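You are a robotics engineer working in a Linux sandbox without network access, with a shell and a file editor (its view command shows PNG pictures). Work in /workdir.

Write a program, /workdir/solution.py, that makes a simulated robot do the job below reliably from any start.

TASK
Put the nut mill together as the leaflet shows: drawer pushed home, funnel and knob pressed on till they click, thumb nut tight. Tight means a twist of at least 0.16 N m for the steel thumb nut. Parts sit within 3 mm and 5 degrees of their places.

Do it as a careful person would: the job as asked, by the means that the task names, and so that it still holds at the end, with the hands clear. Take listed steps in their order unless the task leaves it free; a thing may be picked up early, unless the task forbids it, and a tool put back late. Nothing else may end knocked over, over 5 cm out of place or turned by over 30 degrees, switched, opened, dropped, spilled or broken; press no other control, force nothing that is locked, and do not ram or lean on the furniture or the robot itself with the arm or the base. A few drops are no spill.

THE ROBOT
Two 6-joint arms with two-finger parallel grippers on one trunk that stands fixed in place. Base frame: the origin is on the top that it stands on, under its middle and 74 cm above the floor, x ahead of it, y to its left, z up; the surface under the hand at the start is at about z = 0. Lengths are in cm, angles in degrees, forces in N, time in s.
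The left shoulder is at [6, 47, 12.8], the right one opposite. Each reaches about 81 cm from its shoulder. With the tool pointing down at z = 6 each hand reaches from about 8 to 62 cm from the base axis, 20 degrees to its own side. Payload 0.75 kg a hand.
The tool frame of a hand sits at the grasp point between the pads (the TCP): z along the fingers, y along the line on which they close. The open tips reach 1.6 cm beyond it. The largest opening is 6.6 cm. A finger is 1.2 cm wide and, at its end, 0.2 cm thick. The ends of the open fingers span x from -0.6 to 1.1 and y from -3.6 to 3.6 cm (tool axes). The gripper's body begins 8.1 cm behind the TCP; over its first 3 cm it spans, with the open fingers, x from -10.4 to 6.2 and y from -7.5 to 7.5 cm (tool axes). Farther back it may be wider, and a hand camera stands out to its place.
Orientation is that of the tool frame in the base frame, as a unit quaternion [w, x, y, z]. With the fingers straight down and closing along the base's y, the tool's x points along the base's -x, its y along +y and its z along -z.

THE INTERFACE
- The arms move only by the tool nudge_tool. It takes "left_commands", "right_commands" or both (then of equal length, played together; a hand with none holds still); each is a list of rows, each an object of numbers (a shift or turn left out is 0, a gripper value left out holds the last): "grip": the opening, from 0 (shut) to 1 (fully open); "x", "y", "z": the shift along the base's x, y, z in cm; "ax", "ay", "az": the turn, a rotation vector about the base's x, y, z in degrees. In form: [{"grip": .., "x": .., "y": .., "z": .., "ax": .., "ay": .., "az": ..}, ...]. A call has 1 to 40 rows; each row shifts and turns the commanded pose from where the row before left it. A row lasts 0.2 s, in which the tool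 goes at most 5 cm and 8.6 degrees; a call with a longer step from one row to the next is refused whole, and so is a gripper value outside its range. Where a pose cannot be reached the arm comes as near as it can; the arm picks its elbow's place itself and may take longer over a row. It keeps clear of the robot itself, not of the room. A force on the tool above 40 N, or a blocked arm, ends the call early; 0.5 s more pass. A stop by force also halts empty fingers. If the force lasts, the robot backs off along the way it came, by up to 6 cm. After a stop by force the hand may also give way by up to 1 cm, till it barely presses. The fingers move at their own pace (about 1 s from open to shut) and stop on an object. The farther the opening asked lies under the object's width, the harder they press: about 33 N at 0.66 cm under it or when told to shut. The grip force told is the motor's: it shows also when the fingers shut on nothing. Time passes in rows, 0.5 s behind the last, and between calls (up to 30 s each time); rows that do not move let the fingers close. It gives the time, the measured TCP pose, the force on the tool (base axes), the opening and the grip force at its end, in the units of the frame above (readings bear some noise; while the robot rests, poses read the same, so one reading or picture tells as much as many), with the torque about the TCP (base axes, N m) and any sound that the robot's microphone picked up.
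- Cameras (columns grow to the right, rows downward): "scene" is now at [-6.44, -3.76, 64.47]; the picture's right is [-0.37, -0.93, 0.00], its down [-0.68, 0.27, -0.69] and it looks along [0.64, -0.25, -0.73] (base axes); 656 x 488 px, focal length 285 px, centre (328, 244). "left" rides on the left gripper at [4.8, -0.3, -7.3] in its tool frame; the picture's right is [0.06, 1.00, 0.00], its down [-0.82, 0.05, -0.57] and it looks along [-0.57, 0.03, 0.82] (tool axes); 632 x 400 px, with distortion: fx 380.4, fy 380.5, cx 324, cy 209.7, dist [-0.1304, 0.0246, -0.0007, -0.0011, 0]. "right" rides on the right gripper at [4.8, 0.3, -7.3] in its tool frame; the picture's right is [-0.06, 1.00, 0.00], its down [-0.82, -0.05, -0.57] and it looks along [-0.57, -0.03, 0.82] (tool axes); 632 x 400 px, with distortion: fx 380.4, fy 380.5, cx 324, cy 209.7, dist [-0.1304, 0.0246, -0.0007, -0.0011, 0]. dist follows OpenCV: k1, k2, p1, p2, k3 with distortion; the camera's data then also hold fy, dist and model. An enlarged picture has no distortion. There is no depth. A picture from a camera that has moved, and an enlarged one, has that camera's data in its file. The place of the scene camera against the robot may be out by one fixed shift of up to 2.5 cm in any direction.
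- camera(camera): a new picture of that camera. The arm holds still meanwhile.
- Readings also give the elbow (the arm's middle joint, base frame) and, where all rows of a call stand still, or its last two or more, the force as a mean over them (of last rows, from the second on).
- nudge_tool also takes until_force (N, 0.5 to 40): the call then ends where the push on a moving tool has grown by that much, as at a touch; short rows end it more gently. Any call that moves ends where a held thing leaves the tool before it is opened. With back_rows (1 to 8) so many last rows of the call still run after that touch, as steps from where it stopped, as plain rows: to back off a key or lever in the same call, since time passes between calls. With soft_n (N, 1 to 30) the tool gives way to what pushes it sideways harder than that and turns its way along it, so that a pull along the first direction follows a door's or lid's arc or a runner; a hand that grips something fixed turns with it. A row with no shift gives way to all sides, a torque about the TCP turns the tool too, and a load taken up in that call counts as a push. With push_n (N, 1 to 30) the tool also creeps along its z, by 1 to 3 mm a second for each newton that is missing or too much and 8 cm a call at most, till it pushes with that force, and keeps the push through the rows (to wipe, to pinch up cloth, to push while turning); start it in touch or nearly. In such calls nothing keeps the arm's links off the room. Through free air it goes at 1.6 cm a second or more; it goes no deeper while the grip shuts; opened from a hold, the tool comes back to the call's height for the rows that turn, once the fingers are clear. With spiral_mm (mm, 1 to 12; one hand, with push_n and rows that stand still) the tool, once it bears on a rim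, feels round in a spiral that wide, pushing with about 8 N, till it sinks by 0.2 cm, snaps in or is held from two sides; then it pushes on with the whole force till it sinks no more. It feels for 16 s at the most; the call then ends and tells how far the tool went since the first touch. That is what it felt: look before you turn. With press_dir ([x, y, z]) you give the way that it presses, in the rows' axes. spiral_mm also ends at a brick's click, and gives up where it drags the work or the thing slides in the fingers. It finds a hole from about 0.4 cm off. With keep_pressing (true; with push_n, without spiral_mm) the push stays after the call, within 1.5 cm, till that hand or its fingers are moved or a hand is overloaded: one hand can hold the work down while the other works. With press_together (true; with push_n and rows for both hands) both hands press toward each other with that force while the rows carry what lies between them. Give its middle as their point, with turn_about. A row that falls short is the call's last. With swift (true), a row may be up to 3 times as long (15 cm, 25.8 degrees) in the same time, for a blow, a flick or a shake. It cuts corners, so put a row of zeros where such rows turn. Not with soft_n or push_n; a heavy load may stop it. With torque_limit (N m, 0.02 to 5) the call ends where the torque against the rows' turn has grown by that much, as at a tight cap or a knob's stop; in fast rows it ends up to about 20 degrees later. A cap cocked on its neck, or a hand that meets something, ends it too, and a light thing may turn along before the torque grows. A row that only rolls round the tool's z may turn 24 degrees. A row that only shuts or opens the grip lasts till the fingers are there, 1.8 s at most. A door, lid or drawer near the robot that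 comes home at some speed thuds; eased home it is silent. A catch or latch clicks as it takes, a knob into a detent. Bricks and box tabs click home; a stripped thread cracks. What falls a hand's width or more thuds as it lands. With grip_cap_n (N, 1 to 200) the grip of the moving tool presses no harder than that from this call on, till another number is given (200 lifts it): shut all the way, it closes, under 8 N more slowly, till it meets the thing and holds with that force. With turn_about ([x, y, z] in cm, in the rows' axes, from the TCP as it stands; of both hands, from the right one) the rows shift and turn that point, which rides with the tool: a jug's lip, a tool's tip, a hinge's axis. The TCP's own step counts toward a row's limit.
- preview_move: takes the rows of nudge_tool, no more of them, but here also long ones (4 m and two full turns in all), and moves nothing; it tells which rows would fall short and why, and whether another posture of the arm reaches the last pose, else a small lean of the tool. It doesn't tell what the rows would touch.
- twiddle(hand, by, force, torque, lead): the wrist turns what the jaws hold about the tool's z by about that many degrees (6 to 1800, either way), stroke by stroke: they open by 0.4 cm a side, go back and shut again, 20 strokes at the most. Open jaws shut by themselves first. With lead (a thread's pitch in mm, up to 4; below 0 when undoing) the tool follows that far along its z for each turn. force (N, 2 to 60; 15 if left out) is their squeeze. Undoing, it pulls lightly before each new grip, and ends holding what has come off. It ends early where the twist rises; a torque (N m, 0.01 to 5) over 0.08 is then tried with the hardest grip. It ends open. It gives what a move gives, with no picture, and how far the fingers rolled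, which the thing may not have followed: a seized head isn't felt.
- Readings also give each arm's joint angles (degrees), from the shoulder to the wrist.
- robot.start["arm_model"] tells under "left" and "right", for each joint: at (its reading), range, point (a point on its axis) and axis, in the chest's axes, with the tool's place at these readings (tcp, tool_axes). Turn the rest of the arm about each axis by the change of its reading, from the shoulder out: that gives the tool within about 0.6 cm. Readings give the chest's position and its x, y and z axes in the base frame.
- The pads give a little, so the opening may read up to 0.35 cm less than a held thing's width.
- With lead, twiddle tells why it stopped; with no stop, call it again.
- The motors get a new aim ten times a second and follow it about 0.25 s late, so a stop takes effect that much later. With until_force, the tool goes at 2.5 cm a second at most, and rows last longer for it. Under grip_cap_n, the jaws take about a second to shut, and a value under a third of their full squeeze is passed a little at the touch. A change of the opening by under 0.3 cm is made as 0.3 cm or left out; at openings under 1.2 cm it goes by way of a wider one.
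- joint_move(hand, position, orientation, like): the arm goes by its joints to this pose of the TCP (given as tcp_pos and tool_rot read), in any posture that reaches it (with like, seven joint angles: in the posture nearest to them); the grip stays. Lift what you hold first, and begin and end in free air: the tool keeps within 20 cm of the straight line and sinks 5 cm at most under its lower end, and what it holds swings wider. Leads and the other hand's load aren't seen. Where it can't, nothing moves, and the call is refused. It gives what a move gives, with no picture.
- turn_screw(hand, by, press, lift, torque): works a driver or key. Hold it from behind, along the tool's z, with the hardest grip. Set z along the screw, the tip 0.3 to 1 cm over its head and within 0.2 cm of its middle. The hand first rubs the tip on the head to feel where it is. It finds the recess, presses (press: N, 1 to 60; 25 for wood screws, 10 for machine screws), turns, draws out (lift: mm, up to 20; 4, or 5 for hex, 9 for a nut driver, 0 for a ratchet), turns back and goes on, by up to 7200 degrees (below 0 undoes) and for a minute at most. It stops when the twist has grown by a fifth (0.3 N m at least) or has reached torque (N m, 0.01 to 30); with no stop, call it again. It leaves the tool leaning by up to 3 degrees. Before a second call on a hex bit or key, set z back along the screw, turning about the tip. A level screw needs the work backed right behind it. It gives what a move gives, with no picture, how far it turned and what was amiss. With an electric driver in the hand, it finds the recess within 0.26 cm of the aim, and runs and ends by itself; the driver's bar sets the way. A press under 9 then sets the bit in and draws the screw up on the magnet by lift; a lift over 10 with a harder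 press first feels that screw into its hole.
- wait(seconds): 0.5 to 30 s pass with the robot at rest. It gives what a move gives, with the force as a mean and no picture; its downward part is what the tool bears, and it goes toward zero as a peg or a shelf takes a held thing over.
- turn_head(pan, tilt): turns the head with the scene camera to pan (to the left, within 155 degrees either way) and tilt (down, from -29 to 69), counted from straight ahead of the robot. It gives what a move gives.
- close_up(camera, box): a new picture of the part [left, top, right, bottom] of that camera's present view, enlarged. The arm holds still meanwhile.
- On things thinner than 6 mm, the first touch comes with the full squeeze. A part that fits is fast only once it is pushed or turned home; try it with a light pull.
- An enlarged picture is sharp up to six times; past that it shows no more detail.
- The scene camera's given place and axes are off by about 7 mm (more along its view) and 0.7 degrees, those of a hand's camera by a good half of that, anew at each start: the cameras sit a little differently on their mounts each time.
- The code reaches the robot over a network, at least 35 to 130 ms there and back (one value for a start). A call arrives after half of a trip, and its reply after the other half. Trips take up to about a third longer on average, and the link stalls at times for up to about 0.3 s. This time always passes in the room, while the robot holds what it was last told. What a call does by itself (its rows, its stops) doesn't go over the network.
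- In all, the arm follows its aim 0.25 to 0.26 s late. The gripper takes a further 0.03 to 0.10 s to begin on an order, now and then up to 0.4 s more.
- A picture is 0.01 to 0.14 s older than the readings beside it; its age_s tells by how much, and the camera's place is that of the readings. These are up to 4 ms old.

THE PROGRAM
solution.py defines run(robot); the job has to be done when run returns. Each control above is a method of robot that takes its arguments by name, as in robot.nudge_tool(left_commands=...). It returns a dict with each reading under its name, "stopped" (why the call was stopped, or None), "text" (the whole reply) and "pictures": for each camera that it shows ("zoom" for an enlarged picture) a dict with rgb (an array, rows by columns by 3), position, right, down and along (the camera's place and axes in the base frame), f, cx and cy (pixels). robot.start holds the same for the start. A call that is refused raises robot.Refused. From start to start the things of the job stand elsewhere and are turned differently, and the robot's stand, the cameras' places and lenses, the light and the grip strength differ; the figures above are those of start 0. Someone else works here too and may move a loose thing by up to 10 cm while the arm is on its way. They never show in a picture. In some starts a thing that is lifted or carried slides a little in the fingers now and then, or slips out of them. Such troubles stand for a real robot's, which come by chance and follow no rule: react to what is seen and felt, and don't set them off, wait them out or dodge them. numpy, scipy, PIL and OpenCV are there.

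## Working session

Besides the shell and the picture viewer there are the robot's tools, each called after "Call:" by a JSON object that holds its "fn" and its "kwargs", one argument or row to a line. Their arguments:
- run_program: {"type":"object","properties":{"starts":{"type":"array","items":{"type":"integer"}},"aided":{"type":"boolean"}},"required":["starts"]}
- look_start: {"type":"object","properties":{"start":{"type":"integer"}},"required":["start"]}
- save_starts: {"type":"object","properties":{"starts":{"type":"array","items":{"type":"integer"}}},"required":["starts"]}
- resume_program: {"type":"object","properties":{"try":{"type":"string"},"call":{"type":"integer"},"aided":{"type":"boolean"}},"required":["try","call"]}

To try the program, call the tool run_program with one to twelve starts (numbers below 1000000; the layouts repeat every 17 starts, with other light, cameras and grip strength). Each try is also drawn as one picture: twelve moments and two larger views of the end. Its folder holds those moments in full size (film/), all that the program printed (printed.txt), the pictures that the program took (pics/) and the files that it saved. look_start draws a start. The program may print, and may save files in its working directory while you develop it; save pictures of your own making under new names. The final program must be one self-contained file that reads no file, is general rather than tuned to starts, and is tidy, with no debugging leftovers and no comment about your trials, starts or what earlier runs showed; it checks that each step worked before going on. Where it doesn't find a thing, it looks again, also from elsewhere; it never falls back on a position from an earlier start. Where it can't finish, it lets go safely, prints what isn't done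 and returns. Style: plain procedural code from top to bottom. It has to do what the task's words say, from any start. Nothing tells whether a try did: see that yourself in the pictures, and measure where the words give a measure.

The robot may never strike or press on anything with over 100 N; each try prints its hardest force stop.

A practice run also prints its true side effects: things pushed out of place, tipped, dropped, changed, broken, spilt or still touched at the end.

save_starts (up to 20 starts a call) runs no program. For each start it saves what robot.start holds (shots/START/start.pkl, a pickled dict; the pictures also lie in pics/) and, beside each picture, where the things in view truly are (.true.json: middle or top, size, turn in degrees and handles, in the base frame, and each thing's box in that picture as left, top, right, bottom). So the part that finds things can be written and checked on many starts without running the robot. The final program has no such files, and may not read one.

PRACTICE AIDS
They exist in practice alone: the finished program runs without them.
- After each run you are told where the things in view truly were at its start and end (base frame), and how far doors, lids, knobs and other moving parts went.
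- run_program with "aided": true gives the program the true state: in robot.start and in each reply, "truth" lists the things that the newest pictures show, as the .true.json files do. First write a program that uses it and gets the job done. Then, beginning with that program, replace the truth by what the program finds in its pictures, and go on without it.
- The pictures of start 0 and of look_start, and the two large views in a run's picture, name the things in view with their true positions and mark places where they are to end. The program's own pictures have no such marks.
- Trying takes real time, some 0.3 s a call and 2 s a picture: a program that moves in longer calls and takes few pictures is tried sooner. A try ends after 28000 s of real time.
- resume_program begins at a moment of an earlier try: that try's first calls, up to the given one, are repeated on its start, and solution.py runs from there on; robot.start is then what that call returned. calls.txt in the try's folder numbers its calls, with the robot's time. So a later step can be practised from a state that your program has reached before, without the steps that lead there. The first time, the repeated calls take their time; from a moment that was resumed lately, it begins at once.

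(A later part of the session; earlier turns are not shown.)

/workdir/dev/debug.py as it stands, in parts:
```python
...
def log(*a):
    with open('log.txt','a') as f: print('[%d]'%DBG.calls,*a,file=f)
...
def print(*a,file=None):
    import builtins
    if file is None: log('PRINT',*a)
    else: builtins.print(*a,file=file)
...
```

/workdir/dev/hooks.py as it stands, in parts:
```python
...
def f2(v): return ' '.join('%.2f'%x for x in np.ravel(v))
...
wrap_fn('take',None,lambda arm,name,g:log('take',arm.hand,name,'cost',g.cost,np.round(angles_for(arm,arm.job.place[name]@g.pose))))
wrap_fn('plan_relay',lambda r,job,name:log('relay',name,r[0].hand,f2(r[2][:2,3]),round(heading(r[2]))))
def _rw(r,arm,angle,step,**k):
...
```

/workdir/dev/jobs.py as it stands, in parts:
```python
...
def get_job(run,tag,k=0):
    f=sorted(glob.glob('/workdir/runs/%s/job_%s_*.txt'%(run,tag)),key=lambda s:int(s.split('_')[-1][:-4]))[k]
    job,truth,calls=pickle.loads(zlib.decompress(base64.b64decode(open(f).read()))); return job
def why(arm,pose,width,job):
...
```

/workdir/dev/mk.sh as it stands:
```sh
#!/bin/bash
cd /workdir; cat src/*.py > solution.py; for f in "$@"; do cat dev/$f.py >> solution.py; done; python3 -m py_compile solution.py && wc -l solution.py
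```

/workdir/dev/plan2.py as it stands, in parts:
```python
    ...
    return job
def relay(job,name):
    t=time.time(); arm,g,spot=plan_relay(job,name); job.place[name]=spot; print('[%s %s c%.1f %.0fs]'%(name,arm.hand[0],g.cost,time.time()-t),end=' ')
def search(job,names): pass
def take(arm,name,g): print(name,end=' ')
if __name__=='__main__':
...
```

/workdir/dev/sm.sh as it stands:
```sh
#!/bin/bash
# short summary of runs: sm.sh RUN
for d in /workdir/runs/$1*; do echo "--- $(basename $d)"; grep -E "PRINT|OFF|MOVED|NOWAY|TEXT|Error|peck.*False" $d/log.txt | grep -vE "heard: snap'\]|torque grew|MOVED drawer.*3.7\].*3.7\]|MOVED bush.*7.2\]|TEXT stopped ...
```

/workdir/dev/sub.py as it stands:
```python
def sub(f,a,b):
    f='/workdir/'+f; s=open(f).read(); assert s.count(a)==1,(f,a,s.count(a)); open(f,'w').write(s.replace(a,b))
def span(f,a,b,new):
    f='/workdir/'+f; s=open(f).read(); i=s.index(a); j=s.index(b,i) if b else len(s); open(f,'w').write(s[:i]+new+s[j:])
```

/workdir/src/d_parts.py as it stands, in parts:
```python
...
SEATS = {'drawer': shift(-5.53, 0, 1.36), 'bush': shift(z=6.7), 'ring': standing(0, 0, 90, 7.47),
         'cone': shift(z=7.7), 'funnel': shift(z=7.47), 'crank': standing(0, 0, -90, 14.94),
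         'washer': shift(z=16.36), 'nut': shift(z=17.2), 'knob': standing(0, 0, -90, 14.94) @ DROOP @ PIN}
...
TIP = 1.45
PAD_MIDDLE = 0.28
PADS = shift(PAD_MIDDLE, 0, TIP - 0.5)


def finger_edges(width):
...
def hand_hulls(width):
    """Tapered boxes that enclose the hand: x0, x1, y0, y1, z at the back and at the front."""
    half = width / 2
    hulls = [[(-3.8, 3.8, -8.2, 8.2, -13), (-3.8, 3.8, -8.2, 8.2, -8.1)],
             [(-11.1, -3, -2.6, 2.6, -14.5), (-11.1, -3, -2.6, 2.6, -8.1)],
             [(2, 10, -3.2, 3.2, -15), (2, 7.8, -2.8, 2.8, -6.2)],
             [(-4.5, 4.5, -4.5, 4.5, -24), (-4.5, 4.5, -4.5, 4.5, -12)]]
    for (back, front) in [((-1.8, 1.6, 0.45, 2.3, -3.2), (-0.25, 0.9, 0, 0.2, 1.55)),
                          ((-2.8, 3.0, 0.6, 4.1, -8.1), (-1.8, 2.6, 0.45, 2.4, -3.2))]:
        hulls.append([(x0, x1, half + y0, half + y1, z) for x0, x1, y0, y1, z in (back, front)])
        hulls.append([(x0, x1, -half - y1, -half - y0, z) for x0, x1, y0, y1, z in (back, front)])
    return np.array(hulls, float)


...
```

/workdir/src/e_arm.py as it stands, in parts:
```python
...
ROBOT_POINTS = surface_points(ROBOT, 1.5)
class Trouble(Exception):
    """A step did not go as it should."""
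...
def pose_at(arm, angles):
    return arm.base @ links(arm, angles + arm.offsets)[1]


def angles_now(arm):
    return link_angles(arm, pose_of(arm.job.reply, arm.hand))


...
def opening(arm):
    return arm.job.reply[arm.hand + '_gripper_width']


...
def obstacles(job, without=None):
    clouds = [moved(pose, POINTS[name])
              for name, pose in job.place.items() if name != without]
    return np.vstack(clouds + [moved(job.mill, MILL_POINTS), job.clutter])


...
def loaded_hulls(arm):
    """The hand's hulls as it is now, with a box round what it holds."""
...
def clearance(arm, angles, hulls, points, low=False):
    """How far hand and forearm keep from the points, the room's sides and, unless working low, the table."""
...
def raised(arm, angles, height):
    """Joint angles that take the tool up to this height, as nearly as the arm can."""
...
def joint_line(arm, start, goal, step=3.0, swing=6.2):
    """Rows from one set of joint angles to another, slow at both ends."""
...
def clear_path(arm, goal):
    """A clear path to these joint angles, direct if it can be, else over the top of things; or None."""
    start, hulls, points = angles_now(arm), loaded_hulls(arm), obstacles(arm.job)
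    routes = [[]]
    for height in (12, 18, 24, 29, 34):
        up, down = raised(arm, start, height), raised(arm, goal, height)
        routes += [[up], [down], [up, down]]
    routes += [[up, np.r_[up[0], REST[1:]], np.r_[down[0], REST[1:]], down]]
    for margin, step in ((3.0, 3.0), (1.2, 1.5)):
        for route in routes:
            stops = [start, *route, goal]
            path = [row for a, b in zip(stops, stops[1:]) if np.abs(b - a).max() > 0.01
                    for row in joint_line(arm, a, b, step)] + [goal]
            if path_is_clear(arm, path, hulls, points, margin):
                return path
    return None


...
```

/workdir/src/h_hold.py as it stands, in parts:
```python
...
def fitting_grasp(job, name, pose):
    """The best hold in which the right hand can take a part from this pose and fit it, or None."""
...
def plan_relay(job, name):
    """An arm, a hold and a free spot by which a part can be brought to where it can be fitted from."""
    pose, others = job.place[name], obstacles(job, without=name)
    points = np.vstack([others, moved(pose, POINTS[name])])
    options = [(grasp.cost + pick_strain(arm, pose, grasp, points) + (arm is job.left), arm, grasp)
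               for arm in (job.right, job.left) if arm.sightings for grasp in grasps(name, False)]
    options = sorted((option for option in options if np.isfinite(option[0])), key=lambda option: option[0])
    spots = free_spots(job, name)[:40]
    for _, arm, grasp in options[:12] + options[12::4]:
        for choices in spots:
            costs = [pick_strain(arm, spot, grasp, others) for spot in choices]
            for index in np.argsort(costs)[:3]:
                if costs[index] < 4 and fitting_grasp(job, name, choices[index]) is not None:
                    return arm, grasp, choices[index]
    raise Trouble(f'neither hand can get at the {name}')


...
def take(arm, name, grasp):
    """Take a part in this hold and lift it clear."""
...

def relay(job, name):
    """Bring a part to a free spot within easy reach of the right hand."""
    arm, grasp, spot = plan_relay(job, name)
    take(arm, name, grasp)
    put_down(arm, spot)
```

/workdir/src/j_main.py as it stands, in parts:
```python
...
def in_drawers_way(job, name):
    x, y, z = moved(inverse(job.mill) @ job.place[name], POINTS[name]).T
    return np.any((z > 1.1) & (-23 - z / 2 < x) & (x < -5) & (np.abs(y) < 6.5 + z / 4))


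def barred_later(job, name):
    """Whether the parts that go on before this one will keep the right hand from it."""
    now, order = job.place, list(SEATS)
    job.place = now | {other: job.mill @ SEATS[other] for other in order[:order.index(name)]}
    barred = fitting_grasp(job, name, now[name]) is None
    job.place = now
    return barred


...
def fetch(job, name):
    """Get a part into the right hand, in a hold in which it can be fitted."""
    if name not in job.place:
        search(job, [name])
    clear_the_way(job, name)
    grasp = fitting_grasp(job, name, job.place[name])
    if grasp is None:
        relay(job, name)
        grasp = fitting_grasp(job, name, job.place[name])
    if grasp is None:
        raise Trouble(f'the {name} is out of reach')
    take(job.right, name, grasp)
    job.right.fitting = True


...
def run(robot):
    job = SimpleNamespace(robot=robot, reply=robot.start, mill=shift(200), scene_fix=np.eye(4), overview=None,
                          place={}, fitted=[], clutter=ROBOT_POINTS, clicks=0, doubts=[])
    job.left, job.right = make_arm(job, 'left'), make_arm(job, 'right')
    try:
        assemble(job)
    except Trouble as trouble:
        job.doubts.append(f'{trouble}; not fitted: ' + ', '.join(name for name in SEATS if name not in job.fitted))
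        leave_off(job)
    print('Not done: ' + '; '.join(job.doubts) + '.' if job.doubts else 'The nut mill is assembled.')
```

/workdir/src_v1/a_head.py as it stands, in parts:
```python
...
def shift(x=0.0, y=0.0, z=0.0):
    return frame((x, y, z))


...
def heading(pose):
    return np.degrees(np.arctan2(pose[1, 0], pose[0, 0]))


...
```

View /workdir/pics/a.png

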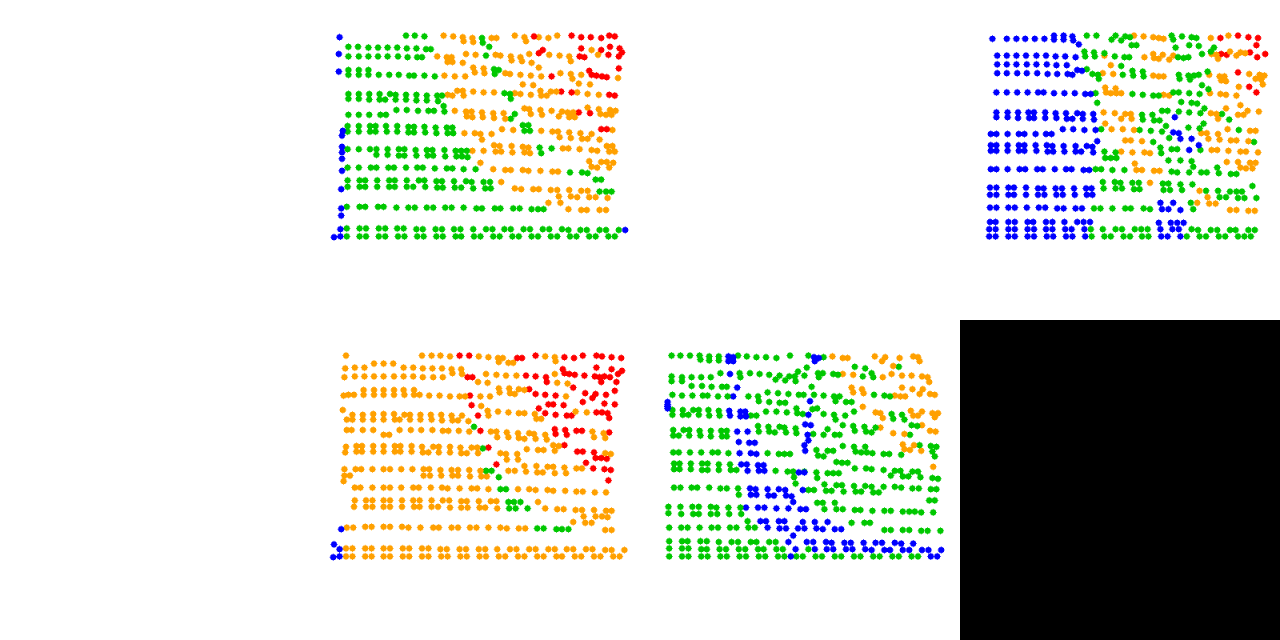

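```bash
cd /workdir && diff <(sed -n '/^def hand_hulls/,/return np.array/p' src_v1/d_parts.py) <(sed -n '/^def hand_hulls/,/return np.array/p' src/d_parts.py); grep -n "hand_hulls" src/* dev/*.py | grep -v "^dev/e\|^dev/t"
```

```text
4,7c4,7
<     hulls = [[(-3, 3, -7.6, 7.6, -12), (-3, 3, -7.6, 7.6, -8.1)],
<              [(-10.6, -3, -1.8, 1.8, -14), (-10.6, -3, -1.8, 1.8, -8.1)],
<              [(2, 9.5, -2.6, 2.6, -15), (2, 7.5, -2.4, 2.4, -6.2)],
<              [(-4, 4, -4, 4, -24), (-4, 4, -4, 4, -12)]]
---
>     hulls = [[(-3.8, 3.8, -8.2, 8.2, -13), (-3.8, 3.8, -8.2, 8.2, -8.1)],
>              [(-11.1, -3, -2.6, 2.6, -14.5), (-11.1, -3, -2.6, 2.6, -8.1)],
>              [(2, 10, -3.2, 3.2, -15), (2, 7.8, -2.8, 2.8, -6.2)],
>              [(-4.5, 4.5, -4.5, 4.5, -24), (-4.5, 4.5, -4.5, 4.5, -12)]]
src/d_parts.py:83:def hand_hulls(width):
src/e_arm.py:230:    hulls = hand_hulls(opening(arm))
src/h_hold.py:42:    hulls, worst = hand_hulls(width), 0.0
dev/jobs.py:7:    a=angles_for(arm,pose); h=hand_hulls(width)
```

```bash
cd /workdir && python3 - <<'E'
exec(open('dev/sub.py').read())
span('src/d_parts.py','def hand_hulls','    for (back, front) in','''def hand_hulls(width, margin):
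    """Tapered boxes that enclose the hand, its body with a margin: x0, x1, y0, y1, z at the back and at the front."""
    half = width / 2
    body = [[(-3.2, 3.2, -7.6, 7.6, -13), (-3.2, 3.2, -7.6, 7.6, -8.1)],
            [(-10.5, -3, -2, 2, -14.5), (-10.5, -3, -2, 2, -8.1)],
            [(2, 9.4, -2.6, 2.6, -15), (2, 7.2, -2.2, 2.2, -6.2)],
            [(-3.9, 3.9, -3.9, 3.9, -24), (-3.9, 3.9, -3.9, 3.9, -12)]]
    hulls = list(body + margin * np.array([-1, 1, -1, 1, 0]))
''')
sub('src/d_parts.py','PADS = shift(PAD_MIDDLE, 0, TIP - 0.5)\n','PADS = shift(PAD_MIDDLE, 0, TIP - 0.5)\nMARGINS = (0.6, 0.15, -0.3)\n')
sub('src/e_arm.py','hulls = hand_hulls(opening(arm))','hulls = hand_hulls(opening(arm), arm.job.margin)')
sub('src/h_hold.py','hulls, worst = hand_hulls(width), 0.0','hulls, worst = hand_hulls(width, arm.job.margin), 0.0')
sub('src/h_hold.py','''"""An arm, a hold and a free spot by which a part can be brought to where it can be fitted from."""''','''"""An arm, a hold and a free spot by which a part can be brought to where it can be fitted from; or None."""''')
sub('src/h_hold.py',"    raise Trouble(f'neither hand can get at the {name}')\n","    return None\n")
span('src/h_hold.py','def relay(job, name):',None,'''def relay(job, name):
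    """Bring a part to a free spot within easy reach of the right hand, with less margin where room is scarce."""
    try:
        for job.margin in MARGINS:
            plan = plan_relay(job, name)
            if plan is not None:
                arm, grasp, spot = plan
                take(arm, name, grasp)
                put_down(arm, spot)
                return True
        return False
    finally:
        job.margin = MARGINS[0]
''')
span('src/j_main.py','def barred_later','    if grasp is None:\n        raise Trouble','''def shut_in_later(job, name):
    """Whether a part lies near the mill, where those that go on before it will keep the right hand from it."""
    now, order = job.place, list(SEATS)
    if np.linalg.norm((now[name] - job.mill)[:2, 3]) > 20:
        return False
    job.place = now | {other: job.mill @ SEATS[other] for other in order[:order.index(name)]}
    barred = fitting_grasp(job, name, now[name]) is None
    job.place = now
    return barred


def clear_the_way(job, name):
    """Move the loose parts that this one would run into, and those that the growing mill would shut in."""
    for other in SEATS:
        if other != name and other not in job.fitted:
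            if name == 'funnel' and other not in job.place:
                search(job, [other])
            if other in job.place and name == 'drawer' and in_drawers_way(job, other):
                if not relay(job, other):
                    raise Trouble(f'the {other} lies in the way of the drawer')
            elif other in job.place and shut_in_later(job, other):
                relay(job, other)


def fetch(job, name):
    """Get a part into the right hand, in a hold in which it can be fitted."""
    if name not in job.place:
        search(job, [name])
    clear_the_way(job, name)
    grasp = fitting_grasp(job, name, job.place[name])
    if grasp is None and relay(job, name):
        grasp = fitting_grasp(job, name, job.place[name])
''')
sub('src/j_main.py','clutter=ROBOT_POINTS, clicks=0','clutter=ROBOT_POINTS, margin=MARGINS[0], clicks=0')
sub('dev/jobs.py','h=hand_hulls(width)','h=hand_hulls(width,job.margin)')
sub('dev/jobs.py','open(f).read()))); return job','open(f).read()))); job.margin=.6; return job')
sub('dev/hooks.py',"lambda r,job,name:log('relay',name,r[0].hand,f2(r[2][:2,3]),round(heading(r[2]))))","lambda r,job,name:log('relay',name,r[0].hand,f2(r[2][:2,3]),round(heading(r[2])),'margin',job.margin) if r else log('NOWAY relay',name,job.margin))")
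span('dev/plan2.py','def relay(job,name):','def search','''_pr=plan_relay
def plan_relay(job,name):
    t=time.time(); r=_pr(job,name)
    if r: job.place[name]=r[2]; print('[%s %s c%.1f m%.1f %.0fs]'%(name,r[0].hand[0],r[1].cost,job.margin,time.time()-t),end=' ')
    else: print('[%s none %.0fs]'%(name,time.time()-t),end=' ')
    return r
def put_down(arm,spot): pass
''')
sub('dev/plan2.py',"def take(arm,name,g): print(name,end=' ')","def take(arm,name,g): print(name[:2],end=' ')")
E
dev/mk.sh; (python3 dev/plan2.py 0 1 2 3 4 5 6 7 8 > /tmp/p1.txt 2>&1 &  python3 dev/plan2.py 9 10 11 12 13 14 15 16 > /tmp/p2.txt 2>&1; wait); cat /tmp/p1.txt /tmp/p2.txt
```

```text
2024 solution.py
0: dr [bush l c0.0 m0.6 1s] bu bu [ring l c0.0 m0.6 0s] ri ri [cone l c0.0 m0.6 1s] co co fu cr wa nu kn 
1: [cone r c0.0 m0.6 1s] co [crank r c0.0 m0.6 0s] cr [nut r c0.0 m0.6 1s] nu dr bu [ring l c0.0 m0.6 0s] ri ri co fu cr [washer r c1.0 m0.6 0s] wa wa nu kn 
2: [knob r c0.0 m0.6 1s] kn dr bu [ring l c0.0 m0.6 1s] ri ri [cone l c0.0 m0.6 1s] co co fu cr wa nu kn 
3: [nut r c0.0 m0.6 1s] nu dr [bush l c0.0 m0.6 0s] bu bu ri [cone l c0.0 m0.6 1s] co co fu cr [washer r c1.0 m0.6 0s] wa wa nu kn 
4: [ring r c1.0 m0.6 1s] ri dr [bush l c0.0 m0.6 1s] bu bu ri [cone l c0.0 m0.6 1s] co co fu cr wa nu [knob r c1.0 m0.6 0s] kn kn 
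5: [bush r c1.0 m0.6 0s] bu dr bu [ring l c0.0 m0.6 1s] ri ri [cone l c0.0 m0.6 1s] co co fu [crank r c1.6 m0.6 0s] cr cr wa nu kn 
6: [knob r c0.0 m0.6 1s] kn dr ri co fu cr [washer r c1.0 m0.6 0s] wa wa nu kn 
7: dr [bush r c1.0 m0.6 1s] bu bu ri [cone l c0.0 m0.6 1s] co co fu cr wa nu [knob r c1.0 m0.6 0s] kn kn 
8: [crank r c0.0 m0.6 0s] cr [knob r c0.0 m0.6 1s] kn dr [bush l c0.0 m0.6 1s] bu bu ri co fu cr wa [nut r c1.0 m0.6 0s] nu nu kn 
9: [nut r c0.0 m0.6 1s] nu dr bu ri [cone l c0.0 m0.6 1s] co co fu cr wa nu [knob r c1.0 m0.6 1s] kn kn 
10: dr [ring l c0.0 m0.6 1s] ri ri co fu cr wa nu kn 
11: [cone l c0.0 m0.6 1s] co dr bu [ring l c0.0 m0.6 1s] ri ri co fu cr wa nu kn 
12: [ring r c1.0 m0.6 1s] ri [washer r c0.0 m0.6 0s] wa [knob r c0.0 m0.6 0s] kn dr [bush l c0.0 m0.6 1s] bu bu ri [cone l c0.0 m0.6 1s] co co fu [crank r c0.0 m0.6 0s] cr cr wa [nut r c1.0 m0.6 0s] nu nu kn 
13: [nut r c0.0 m0.6 0s] nu dr bu ri co fu cr wa nu kn 
14: [crank r c0.0 m0.6 0s] cr [washer r c0.0 m0.6 0s] wa dr bu [ring l c1.0 m0.6 0s] ri ri [cone l c0.0 m0.6 1s] co co fu cr wa nu [knob r c1.0 m0.6 0s] kn kn 
15: [washer r c0.0 m0.6 1s] wa dr [bush l c0.0 m0.6 0s] bu bu ri [cone l c0.0 m0.6 1s] co co fu cr wa nu [knob r c1.0 m0.6 1s] kn kn 
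16: [nut r c0.0 m0.6 0s] nu dr [bush l c0.0 m0.6 1s] bu bu [ring l c0.0 m0.6 1s] ri ri co fu [crank r c1.0 m0.6 0s] cr cr wa nu kn 
```

```bash
cd /workdir && dev/mk.sh debug hooks
```

```text
2186 solution.py
```

Call:
{"fn": "run_program", "kwargs": {
  "starts": [0,7,10,11,13,14,15,16],
  "aided": true
}}

```text
start 0: the program ran to its end; ended at 1087 s after 684 calls; force stops 0; side effects: none; picture: runs/030_start0/film.png
truly, at the start (base frame, cm): red mill body middle [33.6, -17.5, 9.2], turned -94.0 degrees; wooden mill drawer middle [28.9, 3.1, 2.3], turned -100.0 degrees; toothed ring middle [47.5, 10.5, 1.5], turned -2.0 degrees; brass bush middle [32.3, 13.6, 0.5], turned -131.0 degrees; grinding cone middle [37.2, 14.9, 4.3], turned -84.0 degrees; iron crank middle [25.3, -36.6, 1.1], turned -56.0 degrees; black washer middle [43.5, -4.6, 0.4], turned -29.0 degrees; cream feed funnel middle [40.2, -34.2, 3.2], turned 100.0 degrees; wooden crank knob middle [39.2, -48.7, 1.6], turned 163.0 degrees; steel thumb nut middle [19.1, -26.2, 0.8], turned -89.0 degrees; green hopper lid middle [29.5, 23.0, 1.6], turned 90.0 degrees; leaflet middle [61.5, -15.9, 13.3], turned -89.0 degrees; hopper middle [44.5, 33.0, 3.9], turned 90.0 degrees; green portion slide middle [29.5, 35.3, 1.6], turned 0.0 degrees; steel spout middle [38.7, 42.7, 2.0], turned 90.0 degrees; long sleeve middle [46.0, 46.5, 5.6], turned 90.0 degrees
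truly, at the end (base frame, cm): red mill body middle [33.6, -17.6, 9.2], turned -94.0 degrees; wooden mill drawer middle [35.5, -17.7, 3.7], turned -94.0 degrees; toothed ring middle [37.5, -17.9, 9.0], turned -92.0 degrees; grinding cone middle [37.5, -17.8, 12.0], turned 176.0 degrees; iron crank middle [37.2, -21.9, 15.8], turned -95.0 degrees; black washer middle [37.6, -17.8, 16.8], turned -12.0 degrees; cream feed funnel middle [37.5, -17.8, 10.7], turned 97.0 degrees; wooden crank knob middle [36.9, -26.5, 16.9], turned -151.0 degrees; steel thumb nut middle [37.5, -17.8, 18.0], turned -113.0 degrees; long sleeve middle [46.0, 46.5, 5.6], turned 90.0 degrees; steel spout middle [38.7, 42.7, 2.0], turned 90.0 degrees; filler base middle [27.5, 55.5, 8.7], turned -90.0 degrees; green portion slide middle [29.5, 35.3, 1.6], turned 0.0 degrees; hopper middle [44.5, 33.0, 3.9], turned 90.0 degrees; long sleeve middle [46.0, 64.5, 5.6], turned 90.0 degrees; peg board middle [46.0, 55.5, 1.5], turned -90.0 degrees

start 7: the program ran to its end; ended at 1027 s after 638 calls; force stops 0; side effects: none; picture: runs/030_start7/film.png
truly, at the start (base frame, cm): red mill body middle [28.8, -19.7, 9.2], turned -97.0 degrees; wooden mill drawer middle [16.5, 6.7, 2.3], turned -116.0 degrees; toothed ring middle [38.2, -5.1, 1.5], turned -91.0 degrees; brass bush middle [40.7, 1.4, 0.5], turned -5.0 degrees; grinding cone middle [42.6, 10.0, 4.3], turned 33.0 degrees; iron crank middle [30.5, -50.0, 1.1], turned -105.0 degrees; black washer middle [27.1, -35.0, 0.4], turned 88.0 degrees; cream feed funnel middle [42.7, -41.1, 3.2], turned -82.0 degrees; wooden crank knob middle [12.0, -31.4, 1.6], turned 161.0 degrees; steel thumb nut middle [16.0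, -7.6, 0.8], turned -100.0 degrees; long sleeve middle [46.0, 46.5, 5.6], turned 90.0 degrees; steel spout middle [38.7, 42.7, 2.0], turned 90.0 degrees; hopper middle [44.5, 33.0, 3.9], turned 90.0 degrees; peg board middle [46.0, 55.5, 1.5], turned -90.0 degrees; long sleeve middle [46.0, 64.5, 5.6], turned 90.0 degrees; green portion slide middle [29.5, 35.3, 1.6], turned 0.0 degrees
truly, at the end (base frame, cm): red mill body middle [28.8, -19.7, 9.2], turned -97.0 degrees; wooden mill drawer middle [30.7, -20.0, 3.7], turned -97.0 degrees; toothed ring middle [32.6, -20.2, 9.0], turned -98.0 degrees; brass bush middle [32.7, -20.1, 7.2], turned -12.0 degrees; grinding cone middle [32.7, -20.2, 12.0], turned -7.0 degrees; iron crank middle [32.2, -24.3, 15.8], turned -97.0 degrees; black washer middle [32.7, -20.2, 16.8], turned -64.0 degrees; cream feed funnel middle [32.7, -20.2, 10.7], turned -72.0 degrees; wooden crank knob middle [31.7, -28.8, 16.9], turned 122.0 degrees; steel thumb nut middle [32.7, -20.2, 18.0], turned -123.0 degrees; long sleeve middle [46.0, 46.5, 5.6], turned 90.0 degrees; steel spout middle [38.7, 42.7, 2.0], turned 90.0 degrees; filler base middle [27.5, 55.5, 8.7], turned -90.0 degrees; green portion slide middle [29.5, 35.3, 1.6], turned 0.0 degrees; hopper middle [44.5, 33.0, 3.9], turned 90.0 degrees; long sleeve middle [46.0, 64.5, 5.6], turned 90.0 degrees

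start 10: the program ran to its end; ended at 1142 s after 692 calls; force stops 0; side effects: none; picture: runs/030_start10/film.png
truly, at the start (base frame, cm): red mill body middle [31.4, -18.1, 9.2], turned -91.0 degrees; wooden mill drawer middle [21.8, 6.5, 2.3], turned -27.0 degrees; toothed ring middle [42.6, 14.2, 1.5], turned 177.0 degrees; grinding cone middle [37.3, -5.0, 4.3], turned 0.0 degrees; iron crank middle [46.8, -47.4, 1.1], turned -71.0 degrees; black washer middle [21.7, -50.0, 0.4], turned 48.0 degrees; cream feed funnel middle [44.7, -33.3, 3.2], turned 90.0 degrees; wooden crank knob middle [27.5, -43.2, 1.6], turned 78.0 degrees; steel thumb nut middle [33.1, -34.7, 0.8], turned -26.0 degrees; long sleeve middle [46.0, 46.5, 5.6], turned 90.0 degrees; steel spout middle [38.7, 42.7, 2.0], turned 90.0 degrees; hopper middle [44.5, 33.0, 3.9], turned 90.0 degrees; long sleeve middle [46.0, 64.5, 5.6], turned 90.0 degrees; peg board middle [46.0, 55.5, 1.5], turned -90.0 degrees; leaflet middle [61.8, 55.5, 13.3], turned -90.0 degrees; green portion slide middle [29.5, 35.3, 1.6], turned 0.0 degrees
truly, at the end (base frame, cm): red mill body middle [31.4, -18.1, 9.2], turned -91.0 degrees; wooden mill drawer middle [33.3, -18.0, 3.7], turned -91.0 degrees; toothed ring middle [35.3, -18.2, 9.0], turned 89.0 degrees; grinding cone middle [35.3, -18.2, 12.0], turned -1.0 degrees; iron crank middle [35.2, -22.3, 15.8], turned -91.0 degrees; black washer middle [35.3, -18.2, 16.8], turned 80.0 degrees; cream feed funnel middle [35.3, -18.2, 10.7], turned 135.0 degrees; wooden crank knob middle [35.1, -26.8, 16.9], turned 100.0 degrees; steel thumb nut middle [35.3, -18.2, 18.0], turned -142.0 degrees; long sleeve middle [46.0,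 46.5, 5.6], turned 90.0 degrees; steel spout middle [38.7, 42.7, 2.0], turned 90.0 degrees; filler base middle [27.5, 55.5, 8.7], turned -90.0 degrees; green portion slide middle [29.5, 35.3, 1.6], turned 0.0 degrees; hopper middle [44.5, 33.0, 3.9], turned 90.0 degrees; peg board middle [46.0, 55.5, 1.5], turned -90.0 degrees; leaflet middle [61.8, 55.5, 13.3], turned -90.0 degrees

start 11: the program ran to its end; ended at 1240 s after 721 calls; force stops 0; side effects: none; picture: runs/030_start11/film.png
truly, at the start (base frame, cm): red mill body middle [31.3, -10.2, 9.2], turned -77.0 degrees; wooden mill drawer middle [20.3, 9.6, 2.3], turned -99.0 degrees; toothed ring middle [46.9, 9.3, 1.5], turned -10.0 degrees; brass bush middle [47.0, -10.2, 0.5], turned -85.0 degrees; grinding cone middle [39.4, 9.3, 4.3], turned 45.0 degrees; iron crank middle [29.1, -31.7, 1.1], turned 28.0 degrees; black washer middle [25.1, -40.5, 0.4], turned -119.0 degrees; cream feed funnel middle [44.4, -31.0, 3.2], turned 91.0 degrees; wooden crank knob middle [18.5, -29.9, 1.6], turned -22.0 degrees; steel thumb nut middle [44.5, -42.3, 0.8], turned -38.0 degrees; leaflet middle [61.9, -17.0, 13.3], turned -90.0 degrees; green hopper lid middle [29.5, 23.0, 1.6], turned 90.0 degrees; hopper middle [44.5, 33.0, 3.9], turned 90.0 degrees; green portion slide middle [29.5, 35.3, 1.6], turned 0.0 degrees
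truly, at the end (base frame, cm): red mill body middle [31.3, -10.2, 9.2], turned -77.0 degrees; wooden mill drawer middle [33.3, -9.9, 3.7], turned -77.0 degrees; toothed ring middle [35.1, -9.4, 9.0], turned -78.0 degrees; brass bush middle [35.1, -9.4, 7.2], turned -65.0 degrees; grinding cone middle [35.2, -9.3, 12.0], turned 12.0 degrees; iron crank middle [36.0, -13.4, 15.8], turned -78.0 degrees; black washer middle [35.2, -9.4, 16.8], turned -85.0 degrees; cream feed funnel middle [35.1, -9.3, 10.7], turned 122.0 degrees; wooden crank knob middle [37.0, -17.8, 16.9], turned -40.0 degrees; steel thumb nut middle [35.1, -9.3, 18.0], turned 12.0 degrees; long sleeve middle [46.0, 46.5, 5.6], turned 90.0 degrees; steel spout middle [38.7, 42.7, 2.0], turned 90.0 degrees; green portion slide middle [29.5, 35.3, 1.6], turned 0.0 degrees; filler base middle [27.5, 55.5, 8.7], turned -90.0 degrees; hopper middle [44.5, 33.0, 3.9], turned 90.0 degrees; peg board middle [46.0, 55.5, 1.5], turned -90.0 degrees

start 13: the program ran to its end; ended at 641 s after 387 calls; force stops 0; side effects: mill bowl is still touched; picture: runs/030_start13/film.png
truly, at the start (base frame, cm): red mill body middle [32.1, -17.0, 9.2], turned -90.0 degrees; wooden mill drawer middle [31.1, -1.7, 2.3], turned -84.0 degrees; toothed ring middle [44.0, -3.7, 1.5], turned -84.0 degrees; brass bush middle [18.6, 3.1, 0.5], turned -56.0 degrees; grinding cone middle [25.5, 9.2, 4.3], turned -131.0 degrees; iron crank middle [26.0, -36.7, 1.1], turned 138.0 degrees; black washer middle [13.3, -10.0, 0.4], turned -127.0 degrees; cream feed funnel middle [42.1, -35.1, 3.2], turned 2.0 degrees; wooden crank knob middle [7.0, -20.0, 1.6], turned 151.0 degrees; steel thumb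 nut middle [47.3, -21.8, 0.8], turned 125.0 degrees; green hopper lid middle [29.5, 23.0, 1.6], turned 90.0 degrees; leaflet middle [61.8, -18.7, 13.3], turned -91.0 degrees; hopper middle [44.5, 33.0, 3.9], turned 90.0 degrees; green portion slide middle [29.5, 35.3, 1.6], turned 0.0 degrees
truly, at the end (base frame, cm): red mill body middle [32.1, -17.0, 9.2], turned -90.0 degrees; wooden mill drawer middle [34.0, -17.0, 3.7], turned -90.0 degrees; toothed ring middle [36.0, -17.0, 9.0], turned 91.0 degrees; grinding cone middle [36.0, -17.0, 12.0], turned -180.0 degrees; iron crank middle [26.0, -36.7, 1.1], turned 138.0 degrees; black washer middle [13.3, -10.0, 0.4], turned -127.0 degrees; cream feed funnel middle [34.4, -33.1, 26.5], turned -2.0 degrees; wooden crank knob middle [7.0, -20.0, 1.6], turned 151.0 degrees; steel thumb nut middle [14.7, -2.9, 0.8], turned -175.0 degrees; long sleeve middle [46.0, 46.5, 5.6], turned 90.0 degrees; steel spout middle [38.7, 42.7, 2.0], turned 90.0 degrees; filler base middle [27.5, 55.5, 8.7], turned -90.0 degrees; green portion slide middle [29.5, 35.3, 1.6], turned 0.0 degrees; hopper middle [44.5, 33.0, 3.9], turned 90.0 degrees; long sleeve middle [46.0, 64.5, 5.6], turned 90.0 degrees; peg board middle [46.0, 55.5, 1.5], turned -90.0 degrees

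start 14: the program ran to its end; ended at 1210 s after 753 calls; force stops 0; side effects: none; picture: runs/030_start14/film.png
truly, at the start (base frame, cm): red mill body middle [32.9, -17.8, 9.2], turned -88.0 degrees; wooden mill drawer middle [18.2, 1.3, 2.3], turned -115.0 degrees; toothed ring middle [45.5, 4.0, 1.5], turned -32.0 degrees; brass bush middle [47.4, -11.9, 0.5], turned 103.0 degrees; grinding cone middle [41.2, 12.0, 4.3], turned -20.0 degrees; iron crank middle [11.9, -17.3, 1.1], turned -76.0 degrees; black washer middle [47.9, -17.6, 0.4], turned 35.0 degrees; cream feed funnel middle [38.6, -39.1, 3.2], turned 100.0 degrees; wooden crank knob middle [23.5, -51.2, 1.6], turned 80.0 degrees; steel thumb nut middle [27.9, -37.3, 0.8], turned -135.0 degrees; green hopper lid middle [29.5, 23.0, 1.6], turned 90.0 degrees; hopper middle [44.5, 33.0, 3.9], turned 90.0 degrees; leaflet middle [61.9, -17.0, 13.3], turned -90.0 degrees; green portion slide middle [29.5, 35.3, 1.6], turned 0.0 degrees
truly, at the end (base frame, cm): red mill body middle [32.9, -17.8, 9.2], turned -88.0 degrees; wooden mill drawer middle [34.9, -17.9, 3.7], turned -88.0 degrees; toothed ring middle [36.8, -17.7, 9.0], turned -88.0 degrees; brass bush middle [36.8, -17.6, 7.2], turned -24.0 degrees; grinding cone middle [36.8, -17.6, 12.0], turned -89.0 degrees; iron crank middle [37.0, -21.8, 15.8], turned -89.0 degrees; black washer middle [36.9, -17.7, 16.8], turned 79.0 degrees; cream feed funnel middle [36.8, -17.6, 10.7], turned 119.0 degrees; wooden crank knob middle [37.1, -26.3, 16.9], turned 90.0 degrees; steel thumb nut middle [36.8, -17.6, 18.0], turned -113.0 degrees; long sleeve middle [46.0, 46.5, 5.6], turned 90.0 degrees; steel spout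 middle [38.7, 42.7, 2.0], turned 90.0 degrees; filler base middle [27.5, 55.5, 8.7], turned -90.0 degrees; green portion slide middle [29.5, 35.3, 1.6], turned 0.0 degrees; hopper middle [44.5, 33.0, 3.9], turned 90.0 degrees; peg board middle [46.0, 55.5, 1.5], turned -90.0 degrees

start 15: the program ran to its end; ended at 1098 s after 676 calls; force stops 0; side effects: none; picture: runs/030_start15/film.png
truly, at the start (base frame, cm): red mill body middle [29.7, -17.0, 9.2], turned -90.0 degrees; wooden mill drawer middle [25.1, 1.7, 2.3], turned -118.0 degrees; toothed ring middle [45.7, -5.1, 1.5], turned 92.0 degrees; brass bush middle [41.3, 19.7, 0.5], turned -163.0 degrees; grinding cone middle [38.0, 11.8, 4.3], turned 161.0 degrees; iron crank middle [28.7, -36.7, 1.1], turned 79.0 degrees; black washer middle [46.4, -14.5, 0.4], turned -157.0 degrees; cream feed funnel middle [43.8, -33.1, 3.2], turned 94.0 degrees; wooden crank knob middle [11.5, -27.7, 1.6], turned -52.0 degrees; steel thumb nut middle [37.1, -45.0, 0.8], turned 131.0 degrees; long sleeve middle [46.0, 46.5, 5.6], turned 90.0 degrees; steel spout middle [38.7, 42.7, 2.0], turned 90.0 degrees; hopper middle [44.5, 33.0, 3.9], turned 90.0 degrees; long sleeve middle [46.0, 64.5, 5.6], turned 90.0 degrees; peg board middle [46.0, 55.5, 1.5], turned -90.0 degrees; leaflet middle [61.8, 55.5, 13.3], turned -90.0 degrees
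truly, at the end (base frame, cm): red mill body middle [29.7, -17.0, 9.2], turned -90.0 degrees; wooden mill drawer middle [31.6, -17.0, 3.7], turned -90.0 degrees; toothed ring middle [33.5, -17.0, 9.0], turned -90.0 degrees; grinding cone middle [33.6, -17.0, 12.0], turned 90.0 degrees; iron crank middle [33.6, -21.1, 15.8], turned -90.0 degrees; black washer middle [33.6, -17.0, 16.8], turned -163.0 degrees; cream feed funnel middle [33.6, -17.0, 10.7], turned 140.0 degrees; wooden crank knob middle [33.6, -25.6, 16.9], turned -107.0 degrees; steel thumb nut middle [33.6, -17.0, 18.0], turned 172.0 degrees; long sleeve middle [46.0, 46.5, 5.6], turned 90.0 degrees; steel spout middle [38.7, 42.7, 2.0], turned 90.0 degrees; filler base middle [27.5, 55.5, 8.7], turned -90.0 degrees; green portion slide middle [29.5, 35.3, 1.6], turned 0.0 degrees; hopper middle [44.5, 33.0, 3.9], turned 90.0 degrees; peg board middle [46.0, 55.5, 1.5], turned -90.0 degrees; leaflet middle [61.8, 55.5, 13.3], turned -90.0 degrees

start 16: the program ran to its end; ended at 1204 s after 723 calls; force stops 0; side effects: none; picture: runs/030_start16/film.png
truly, at the start (base frame, cm): red mill body middle [31.6, -17.6, 9.2], turned -87.0 degrees; wooden mill drawer middle [21.4, 6.3, 2.3], turned 69.0 degrees; toothed ring middle [33.9, 5.2, 1.5], turned -91.0 degrees; brass bush middle [41.6, 10.0, 0.5], turned 83.0 degrees; grinding cone middle [43.7, -3.6, 4.3], turned 22.0 degrees; iron crank middle [2.3, -28.6, 1.1], turned 113.0 degrees; black washer middle [21.0, -32.7, 0.4], turned 153.0 degrees; cream feed funnel middle [40.0, -39.7, 3.2], turned 159.0 degrees; wooden crank knob middle [24.7, -45.5, 1.6], turned 141.0 degrees; steel thumb nut middle [47.1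, -17.6, 0.8], turned 4.0 degrees; long sleeve middle [46.0, 46.5, 5.6], turned 90.0 degrees; steel spout middle [38.7, 42.7, 2.0], turned 90.0 degrees; hopper middle [44.5, 33.0, 3.9], turned 90.0 degrees; long sleeve middle [46.0, 64.5, 5.6], turned 90.0 degrees; peg board middle [46.0, 55.5, 1.5], turned -90.0 degrees; green portion slide middle [29.5, 35.3, 1.6], turned 0.0 degrees
truly, at the end (base frame, cm): red mill body middle [31.6, -17.6, 9.2], turned -87.0 degrees; wooden mill drawer middle [33.6, -17.5, 3.7], turned -87.0 degrees; toothed ring middle [35.5, -17.4, 9.0], turned -87.0 degrees; grinding cone middle [35.5, -17.4, 12.0], turned 3.0 degrees; iron crank middle [35.7, -21.5, 15.8], turned -87.0 degrees; black washer middle [35.6, -17.4, 16.8], turned 149.0 degrees; cream feed funnel middle [35.5, -17.4, 10.7], turned -179.0 degrees; wooden crank knob middle [36.0, -26.0, 16.9], turned 174.0 degrees; steel thumb nut middle [35.5, -17.4, 18.0], turned 25.0 degrees; long sleeve middle [46.0, 46.5, 5.6], turned 90.0 degrees; steel spout middle [38.7, 42.7, 2.0], turned 90.0 degrees; filler base middle [27.5, 55.5, 8.7], turned -90.0 degrees; green portion slide middle [29.5, 35.3, 1.6], turned 0.0 degrees; hopper middle [44.5, 33.0, 3.9], turned 90.0 degrees; long sleeve middle [46.0, 64.5, 5.6], turned 90.0 degrees; peg board middle [46.0, 55.5, 1.5], turned -90.0 degrees
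```

```bash
cd /workdir; dev/sm.sh 030; grep -A200 "===== funnel" runs/030_start13/log.txt | grep -v "^\[[0-9]*\]   g" | cut -c1-200 | head -60
```

```text
--- 030_start0
[245] peck ring False 1.80
[257] peck ring False 1.79
[684] PRINT The nut mill is assembled.
[684] SEAT knob -0.1 sup 0.98 -0.01 0.01 -0.05 -0.13 -0.43 139.85 true ('0.07 0.01 -0.21 -57.00', 4) o 84
--- 030_start10
[197] PRINT Trying again:  in row 5 (left hand): the held thing left the tool.
[474] PRINT Trying again:  in row 9 (right hand): the held thing left the tool.
[692] PRINT The nut mill is assembled.
[692] SEAT knob -0.06 sup 0.93 -0.03 -0.17 0.03 -1.10 0.13 99.46 true ('0.05 -0.05 -0.21 -169.00', 4) o 93
--- 030_start11
[50] OFF ring -0.20 0.12 -0.01 0.00 0.00 -30.99
[231] MOVED ring [46.9, 9.3, 1.5] [40.9, 9.9, 1.5] tilt 0
[233] PRINT Trying again: the ring is not where it was.
[488] PRINT Trying again:  in row 14 (right hand): the held thing left the tool.
[721] PRINT The nut mill is assembled.
[721] SEAT knob -0.04 sup 1.0 -0.02 -0.16 0.02 -0.86 0.14 59.54 true ('0.11 -0.06 -0.21 37.00', 4) o 93
--- 030_start13
[338] PRINT Trying again:  in row 6 (right hand): the held thing left the tool.
[367] NOWAY right 54.85 -21.07 137.80 -37.68 57.80 -0.82 -> 68.00 3.22 85.52 -33.88 89.06 -6.42
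[367] PRINT Trying again: the right arm has no clear way.
[369] NOWAY right 54.57 -26.03 109.02 -30.41 85.55 -21.50 -> 12.00 -18.00 88.00 0.00 108.00 0.00
[369] PRINT Trying again: the right arm has no clear way.
[371] NOWAY right 54.71 -26.10 109.03 -30.53 85.48 -21.26 -> 12.00 -18.00 88.00 0.00 108.00 0.00
[371] PRINT Trying again: the right arm has no clear way.
[373] NOWAY right 54.71 -26.06 108.90 -30.52 85.55 -21.31 -> 12.00 -18.00 88.00 0.00 108.00 0.00
[373] PRINT Trying again: the right arm has no clear way.
[375] NOWAY right 54.60 -26.19 108.91 -30.42 85.47 -21.42 -> 12.00 -18.00 88.00 0.00 108.00 0.00
[375] PRINT Trying again: the right arm has no clear way.
[377] NOWAY right 54.61 -26.16 108.83 -30.42 85.52 -21.43 -> 12.00 -18.00 88.00 0.00 108.00 0.00
[377] PRINT Trying again: the right arm has no clear way.
[379] NOWAY right 54.60 -26.23 108.85 -30.45 85.45 -21.45 -> 12.00 -18.00 88.00 0.00 108.00 0.00
[379] PRINT Trying again: the right arm has no clear way.
[381] NOWAY right 54.62 -26.29 108.88 -30.48 85.38 -21.42 -> 12.00 -18.00 88.00 0.00 108.00 0.00
[381] PRINT Trying again: the right arm has no clear way.
[383] NOWAY right 54.60 -26.24 108.82 -30.48 85.38 -21.43 -> 12.00 -18.00 88.00 0.00 108.00 0.00
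[383] PRINT Trying again: the right arm has no clear way.
[385] NOWAY right 54.60 -26.23 108.78 -30.48 85.41 -21.45 -> 12.00 -18.00 88.00 0.00 108.00 0.00
[385] PRINT The right hand is not clear: the right arm has no clear way.
[387] PRINT Not done: the funnel could not be put in its place; not fitted: funnel, crank, washer, nut, knob.
--- 030_start14
[85] MOVED crank [11.9, -17.3, 1.1] [4.4, -21.2, 1.1] tilt 0
[95] PRINT Trying again: the crank is not in the hand.
[753] PRINT The nut mill is assembled.
[753] SEAT knob -0.04 sup 0.92 -0.02 -0.09 -0.01 -0.76 0.09 99.53 true ('0.06 0.00 -0.21 178.00', 4) o 94
--- 030_start15
[676] PRINT The nut mill is assembled.
[676] SEAT knob -0.05 sup 0.95 0.01 -0.06 -0.06 -0.76 -0.17 39.76 true ('0.02 0.00 -0.21 -17.00', 4) o 85
--- 030_start16
[328] PRINT Trying again:  in row 6 (right hand): the held thing left the tool.
[723] PRINT The nut mill is assembled.
[723] SEAT knob -0.05 sup 0.94 -0.02 -0.13 0.01 -0.80 0.14 119.54 true ('0.04 0.05 -0.21 -99.00', 4) o 93
--- 030_start7
[401] peck crank False 1.34
[638] PRINT The nut mill is assembled.
[638] SEAT knob -0.09 sup 0.87 -0.04 -0.06 0.03 -0.34 -0.19 60.07 true ('0.10 0.09 -0.21 -141.00', 4) o 82
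[325] ===== funnel t 551.5 460
[325] take right funnel cost 0.0 [ 39.  -4. 137. -49.  37.   1.]
[328] fit_near funnel 0.84 704 0.03 -0.00 -0.00 0.00 o 35
[331]  settle True 1 0.04 -0.13 -0.06
[333]  advance True 2 -0.06 -0.11 0.02 F -0.40 0.90 2.60 
[336]  settle True 3 0.01 0.03 -0.08
[338] nudge_tool TEXT stopped in row 6 (right hand): the held thing left the tool; the commanded pose is now the measured one ['stopped in row 6 (right hand): the held thing left the tool; the command
[338] PRINT Trying again: the right arm was stopped: stopped in row 6 (right hand): the held thing left the tool; the commanded pose is now the measured one.
[346] mill scene True 0.96 603 -0.00 -0.00 -0.00 o 36
[347] mill scene True 0.96 604 -0.00 0.00 -0.00 o 37
[347] SEAT funnel None sup 0.2 0.00 0.00 0.00 0.00 0.00 0.00 true ('-1.60 -16.70 -7.47 -4.00', 0) o 38
[355] spot scene 349 cpu 10 ['funnel 0.85@350(34,-34)', 'crank 0.52@350(29,-40)', 'washer 0.58@350(29,-40)', 'crank 0.95@352(29,-40)', 'washer 0.55@352(29,-40)', 'washer 0.55@352(33,-35)', 'nut 0.94@3
[355] clutter 2978 o 40
[355] ===== funnel t 583.7 507
[355] take right funnel cost 0.0 [ 55. -12. 145. -47.  45.  14.]
[358] fit_near funnel 0.93 710 0.02 0.04 -0.01 0.00 o 41
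[361]  settle True 1 -0.05 -0.02 -0.06
[364]  advance True 3 0.02 -0.03 -0.07 F 0.00 1.70 4.20 
[364]  settle True 0 -0.09 0.00 0.10
[367] grip funnel w 0.22 0.69 541 0.02 -0.03 -0.09 -0.81 -1.24 0.04 o 42
[367] NOWAY right 54.85 -21.07 137.80 -37.68 57.80 -0.82 -> 68.00 3.22 85.52 -33.88 89.06 -6.42
[367] PRINT Trying again: the right arm has no clear way.
[369] NOWAY right 54.57 -26.03 109.02 -30.41 85.55 -21.50 -> 12.00 -18.00 88.00 0.00 108.00 0.00
[369] PRINT Trying again: the right arm has no clear way.
[371] NOWAY right 54.71 -26.10 109.03 -30.53 85.48 -21.26 -> 12.00 -18.00 88.00 0.00 108.00 0.00
[371] PRINT Trying again: the right arm has no clear way.
[373] NOWAY right 54.71 -26.06 108.90 -30.52 85.55 -21.31 -> 12.00 -18.00 88.00 0.00 108.00 0.00
[373] PRINT Trying again: the right arm has no clear way.
[375] NOWAY right 54.60 -26.19 108.91 -30.42 85.47 -21.42 -> 12.00 -18.00 88.00 0.00 108.00 0.00
[375] PRINT Trying again: the right arm has no clear way.
[377] NOWAY right 54.61 -26.16 108.83 -30.42 85.52 -21.43 -> 12.00 -18.00 88.00 0.00 108.00 0.00
[377] PRINT Trying again: the right arm has no clear way.
[379] NOWAY right 54.60 -26.23 108.85 -30.45 85.45 -21.45 -> 12.00 -18.00 88.00 0.00 108.00 0.00
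[379] PRINT Trying again: the right arm has no clear way.
[381] NOWAY right 54.62 -26.29 108.88 -30.48 85.38 -21.42 -> 12.00 -18.00 88.00 0.00 108.00 0.00
[381] PRINT Trying again: the right arm has no clear way.
[383] NOWAY right 54.60 -26.24 108.82 -30.48 85.38 -21.43 -> 12.00 -18.00 88.00 0.00 108.00 0.00
[383] PRINT Trying again: the right arm has no clear way.
[385] NOWAY right 54.60 -26.23 108.78 -30.48 85.41 -21.45 -> 12.00 -18.00 88.00 0.00 108.00 0.00
[385] PRINT The right hand is not clear: the right arm has no clear way.
[387] PRINT Not done: the funnel could not be put in its place; not fitted: funnel, crank, washer, nut, knob.
```

```bash
cd /workdir && cat > /tmp/a.py <<'E'
exec(open('/workdir/dev/jobs.py').read())
for k in (0,1):
    job=get_job('030_start13','noway',k); arm=job.right
    goal=np.array([[68.00,3.22,85.52,-33.88,89.06,-6.42],[12,-18,88,0,108,0]][k],float)
    start,hulls,points=angles_now(arm),loaded_hulls(arm),obstacles(job)
    print(hulls[-1]); print('ends',clearance(arm,start,hulls,points),clearance(arm,goal,hulls,points),pose_at(arm,start)[:3,3],pose_at(arm,goal)[:3,3])
    for h in (0,18,29,34):
        up,down=raised(arm,start,h),raised(arm,goal,h); stops=[start,up,down,goal]
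        path=[row for a,b in zip(stops,stops[1:]) if np.abs(b-a).max()>.01 for row in joint_line(arm,a,b,3)]
        print(h,np.array([clearance(arm,a,hulls,points) for a in path]).round(1))
E
python3 /tmp/a.py
```

```text
[[-5.74  5.89 -9.5   2.05 -0.63]
 [-5.74  5.89 -9.5   2.05 10.12]]
ends 1.801957817028968 -0.6740772023084354 [ 29.06 -32.52  12.59] [ 30.93 -15.73  26.43]
0 [ 2.8  1.8  0.3  1.1  0.1 -0.7 -1.7 -2.2 -1.8 -1.  -0.7]
18 [ 2.8 -inf -inf -inf -inf  3.6  3.1  1.8 -0.2 -1.7 -1.4 -1.  -0.7]
29 [ 2.9  4.  -inf -inf -inf -inf -inf -inf -inf  4.   4.   2.6  1.7  1.5  1.4  1.4  0.8 -0.3 -0.7]
34 [ 2.9  4.   4.   4.  -inf -inf -inf -inf -inf -inf -inf  4.   4.   4.   4.   4.   4.   4.   4.   3.   1.  -0.2 -0.7]
[[-5.74  5.89 -9.5   2.05 -0.63]
 [-5.74  5.89 -9.5   2.05 10.12]]
ends -inf 4.0 [ 29.25 -32.14  29.09] [ 30.82 -42.06  33.24]
0 [-inf -inf -inf   4.   4.   4.   4.   4.   4.   4.   4.   4.   4.   4.   4.]
18 [-inf -inf -inf   4.   4.   4.   4.   4.   4.   4.   4.   4.   4.   4.   4.]
29 [-inf -inf -inf   4.   4.   4.   4.   4.   4.   4.   4.   4.   4.   4.   4.]
34 [-inf -inf -inf -inf -inf   4.   4.   4.   4.   4.   4.   4.   4.   4.   4.   4.   4.   4.   4.   4.   4.]
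```

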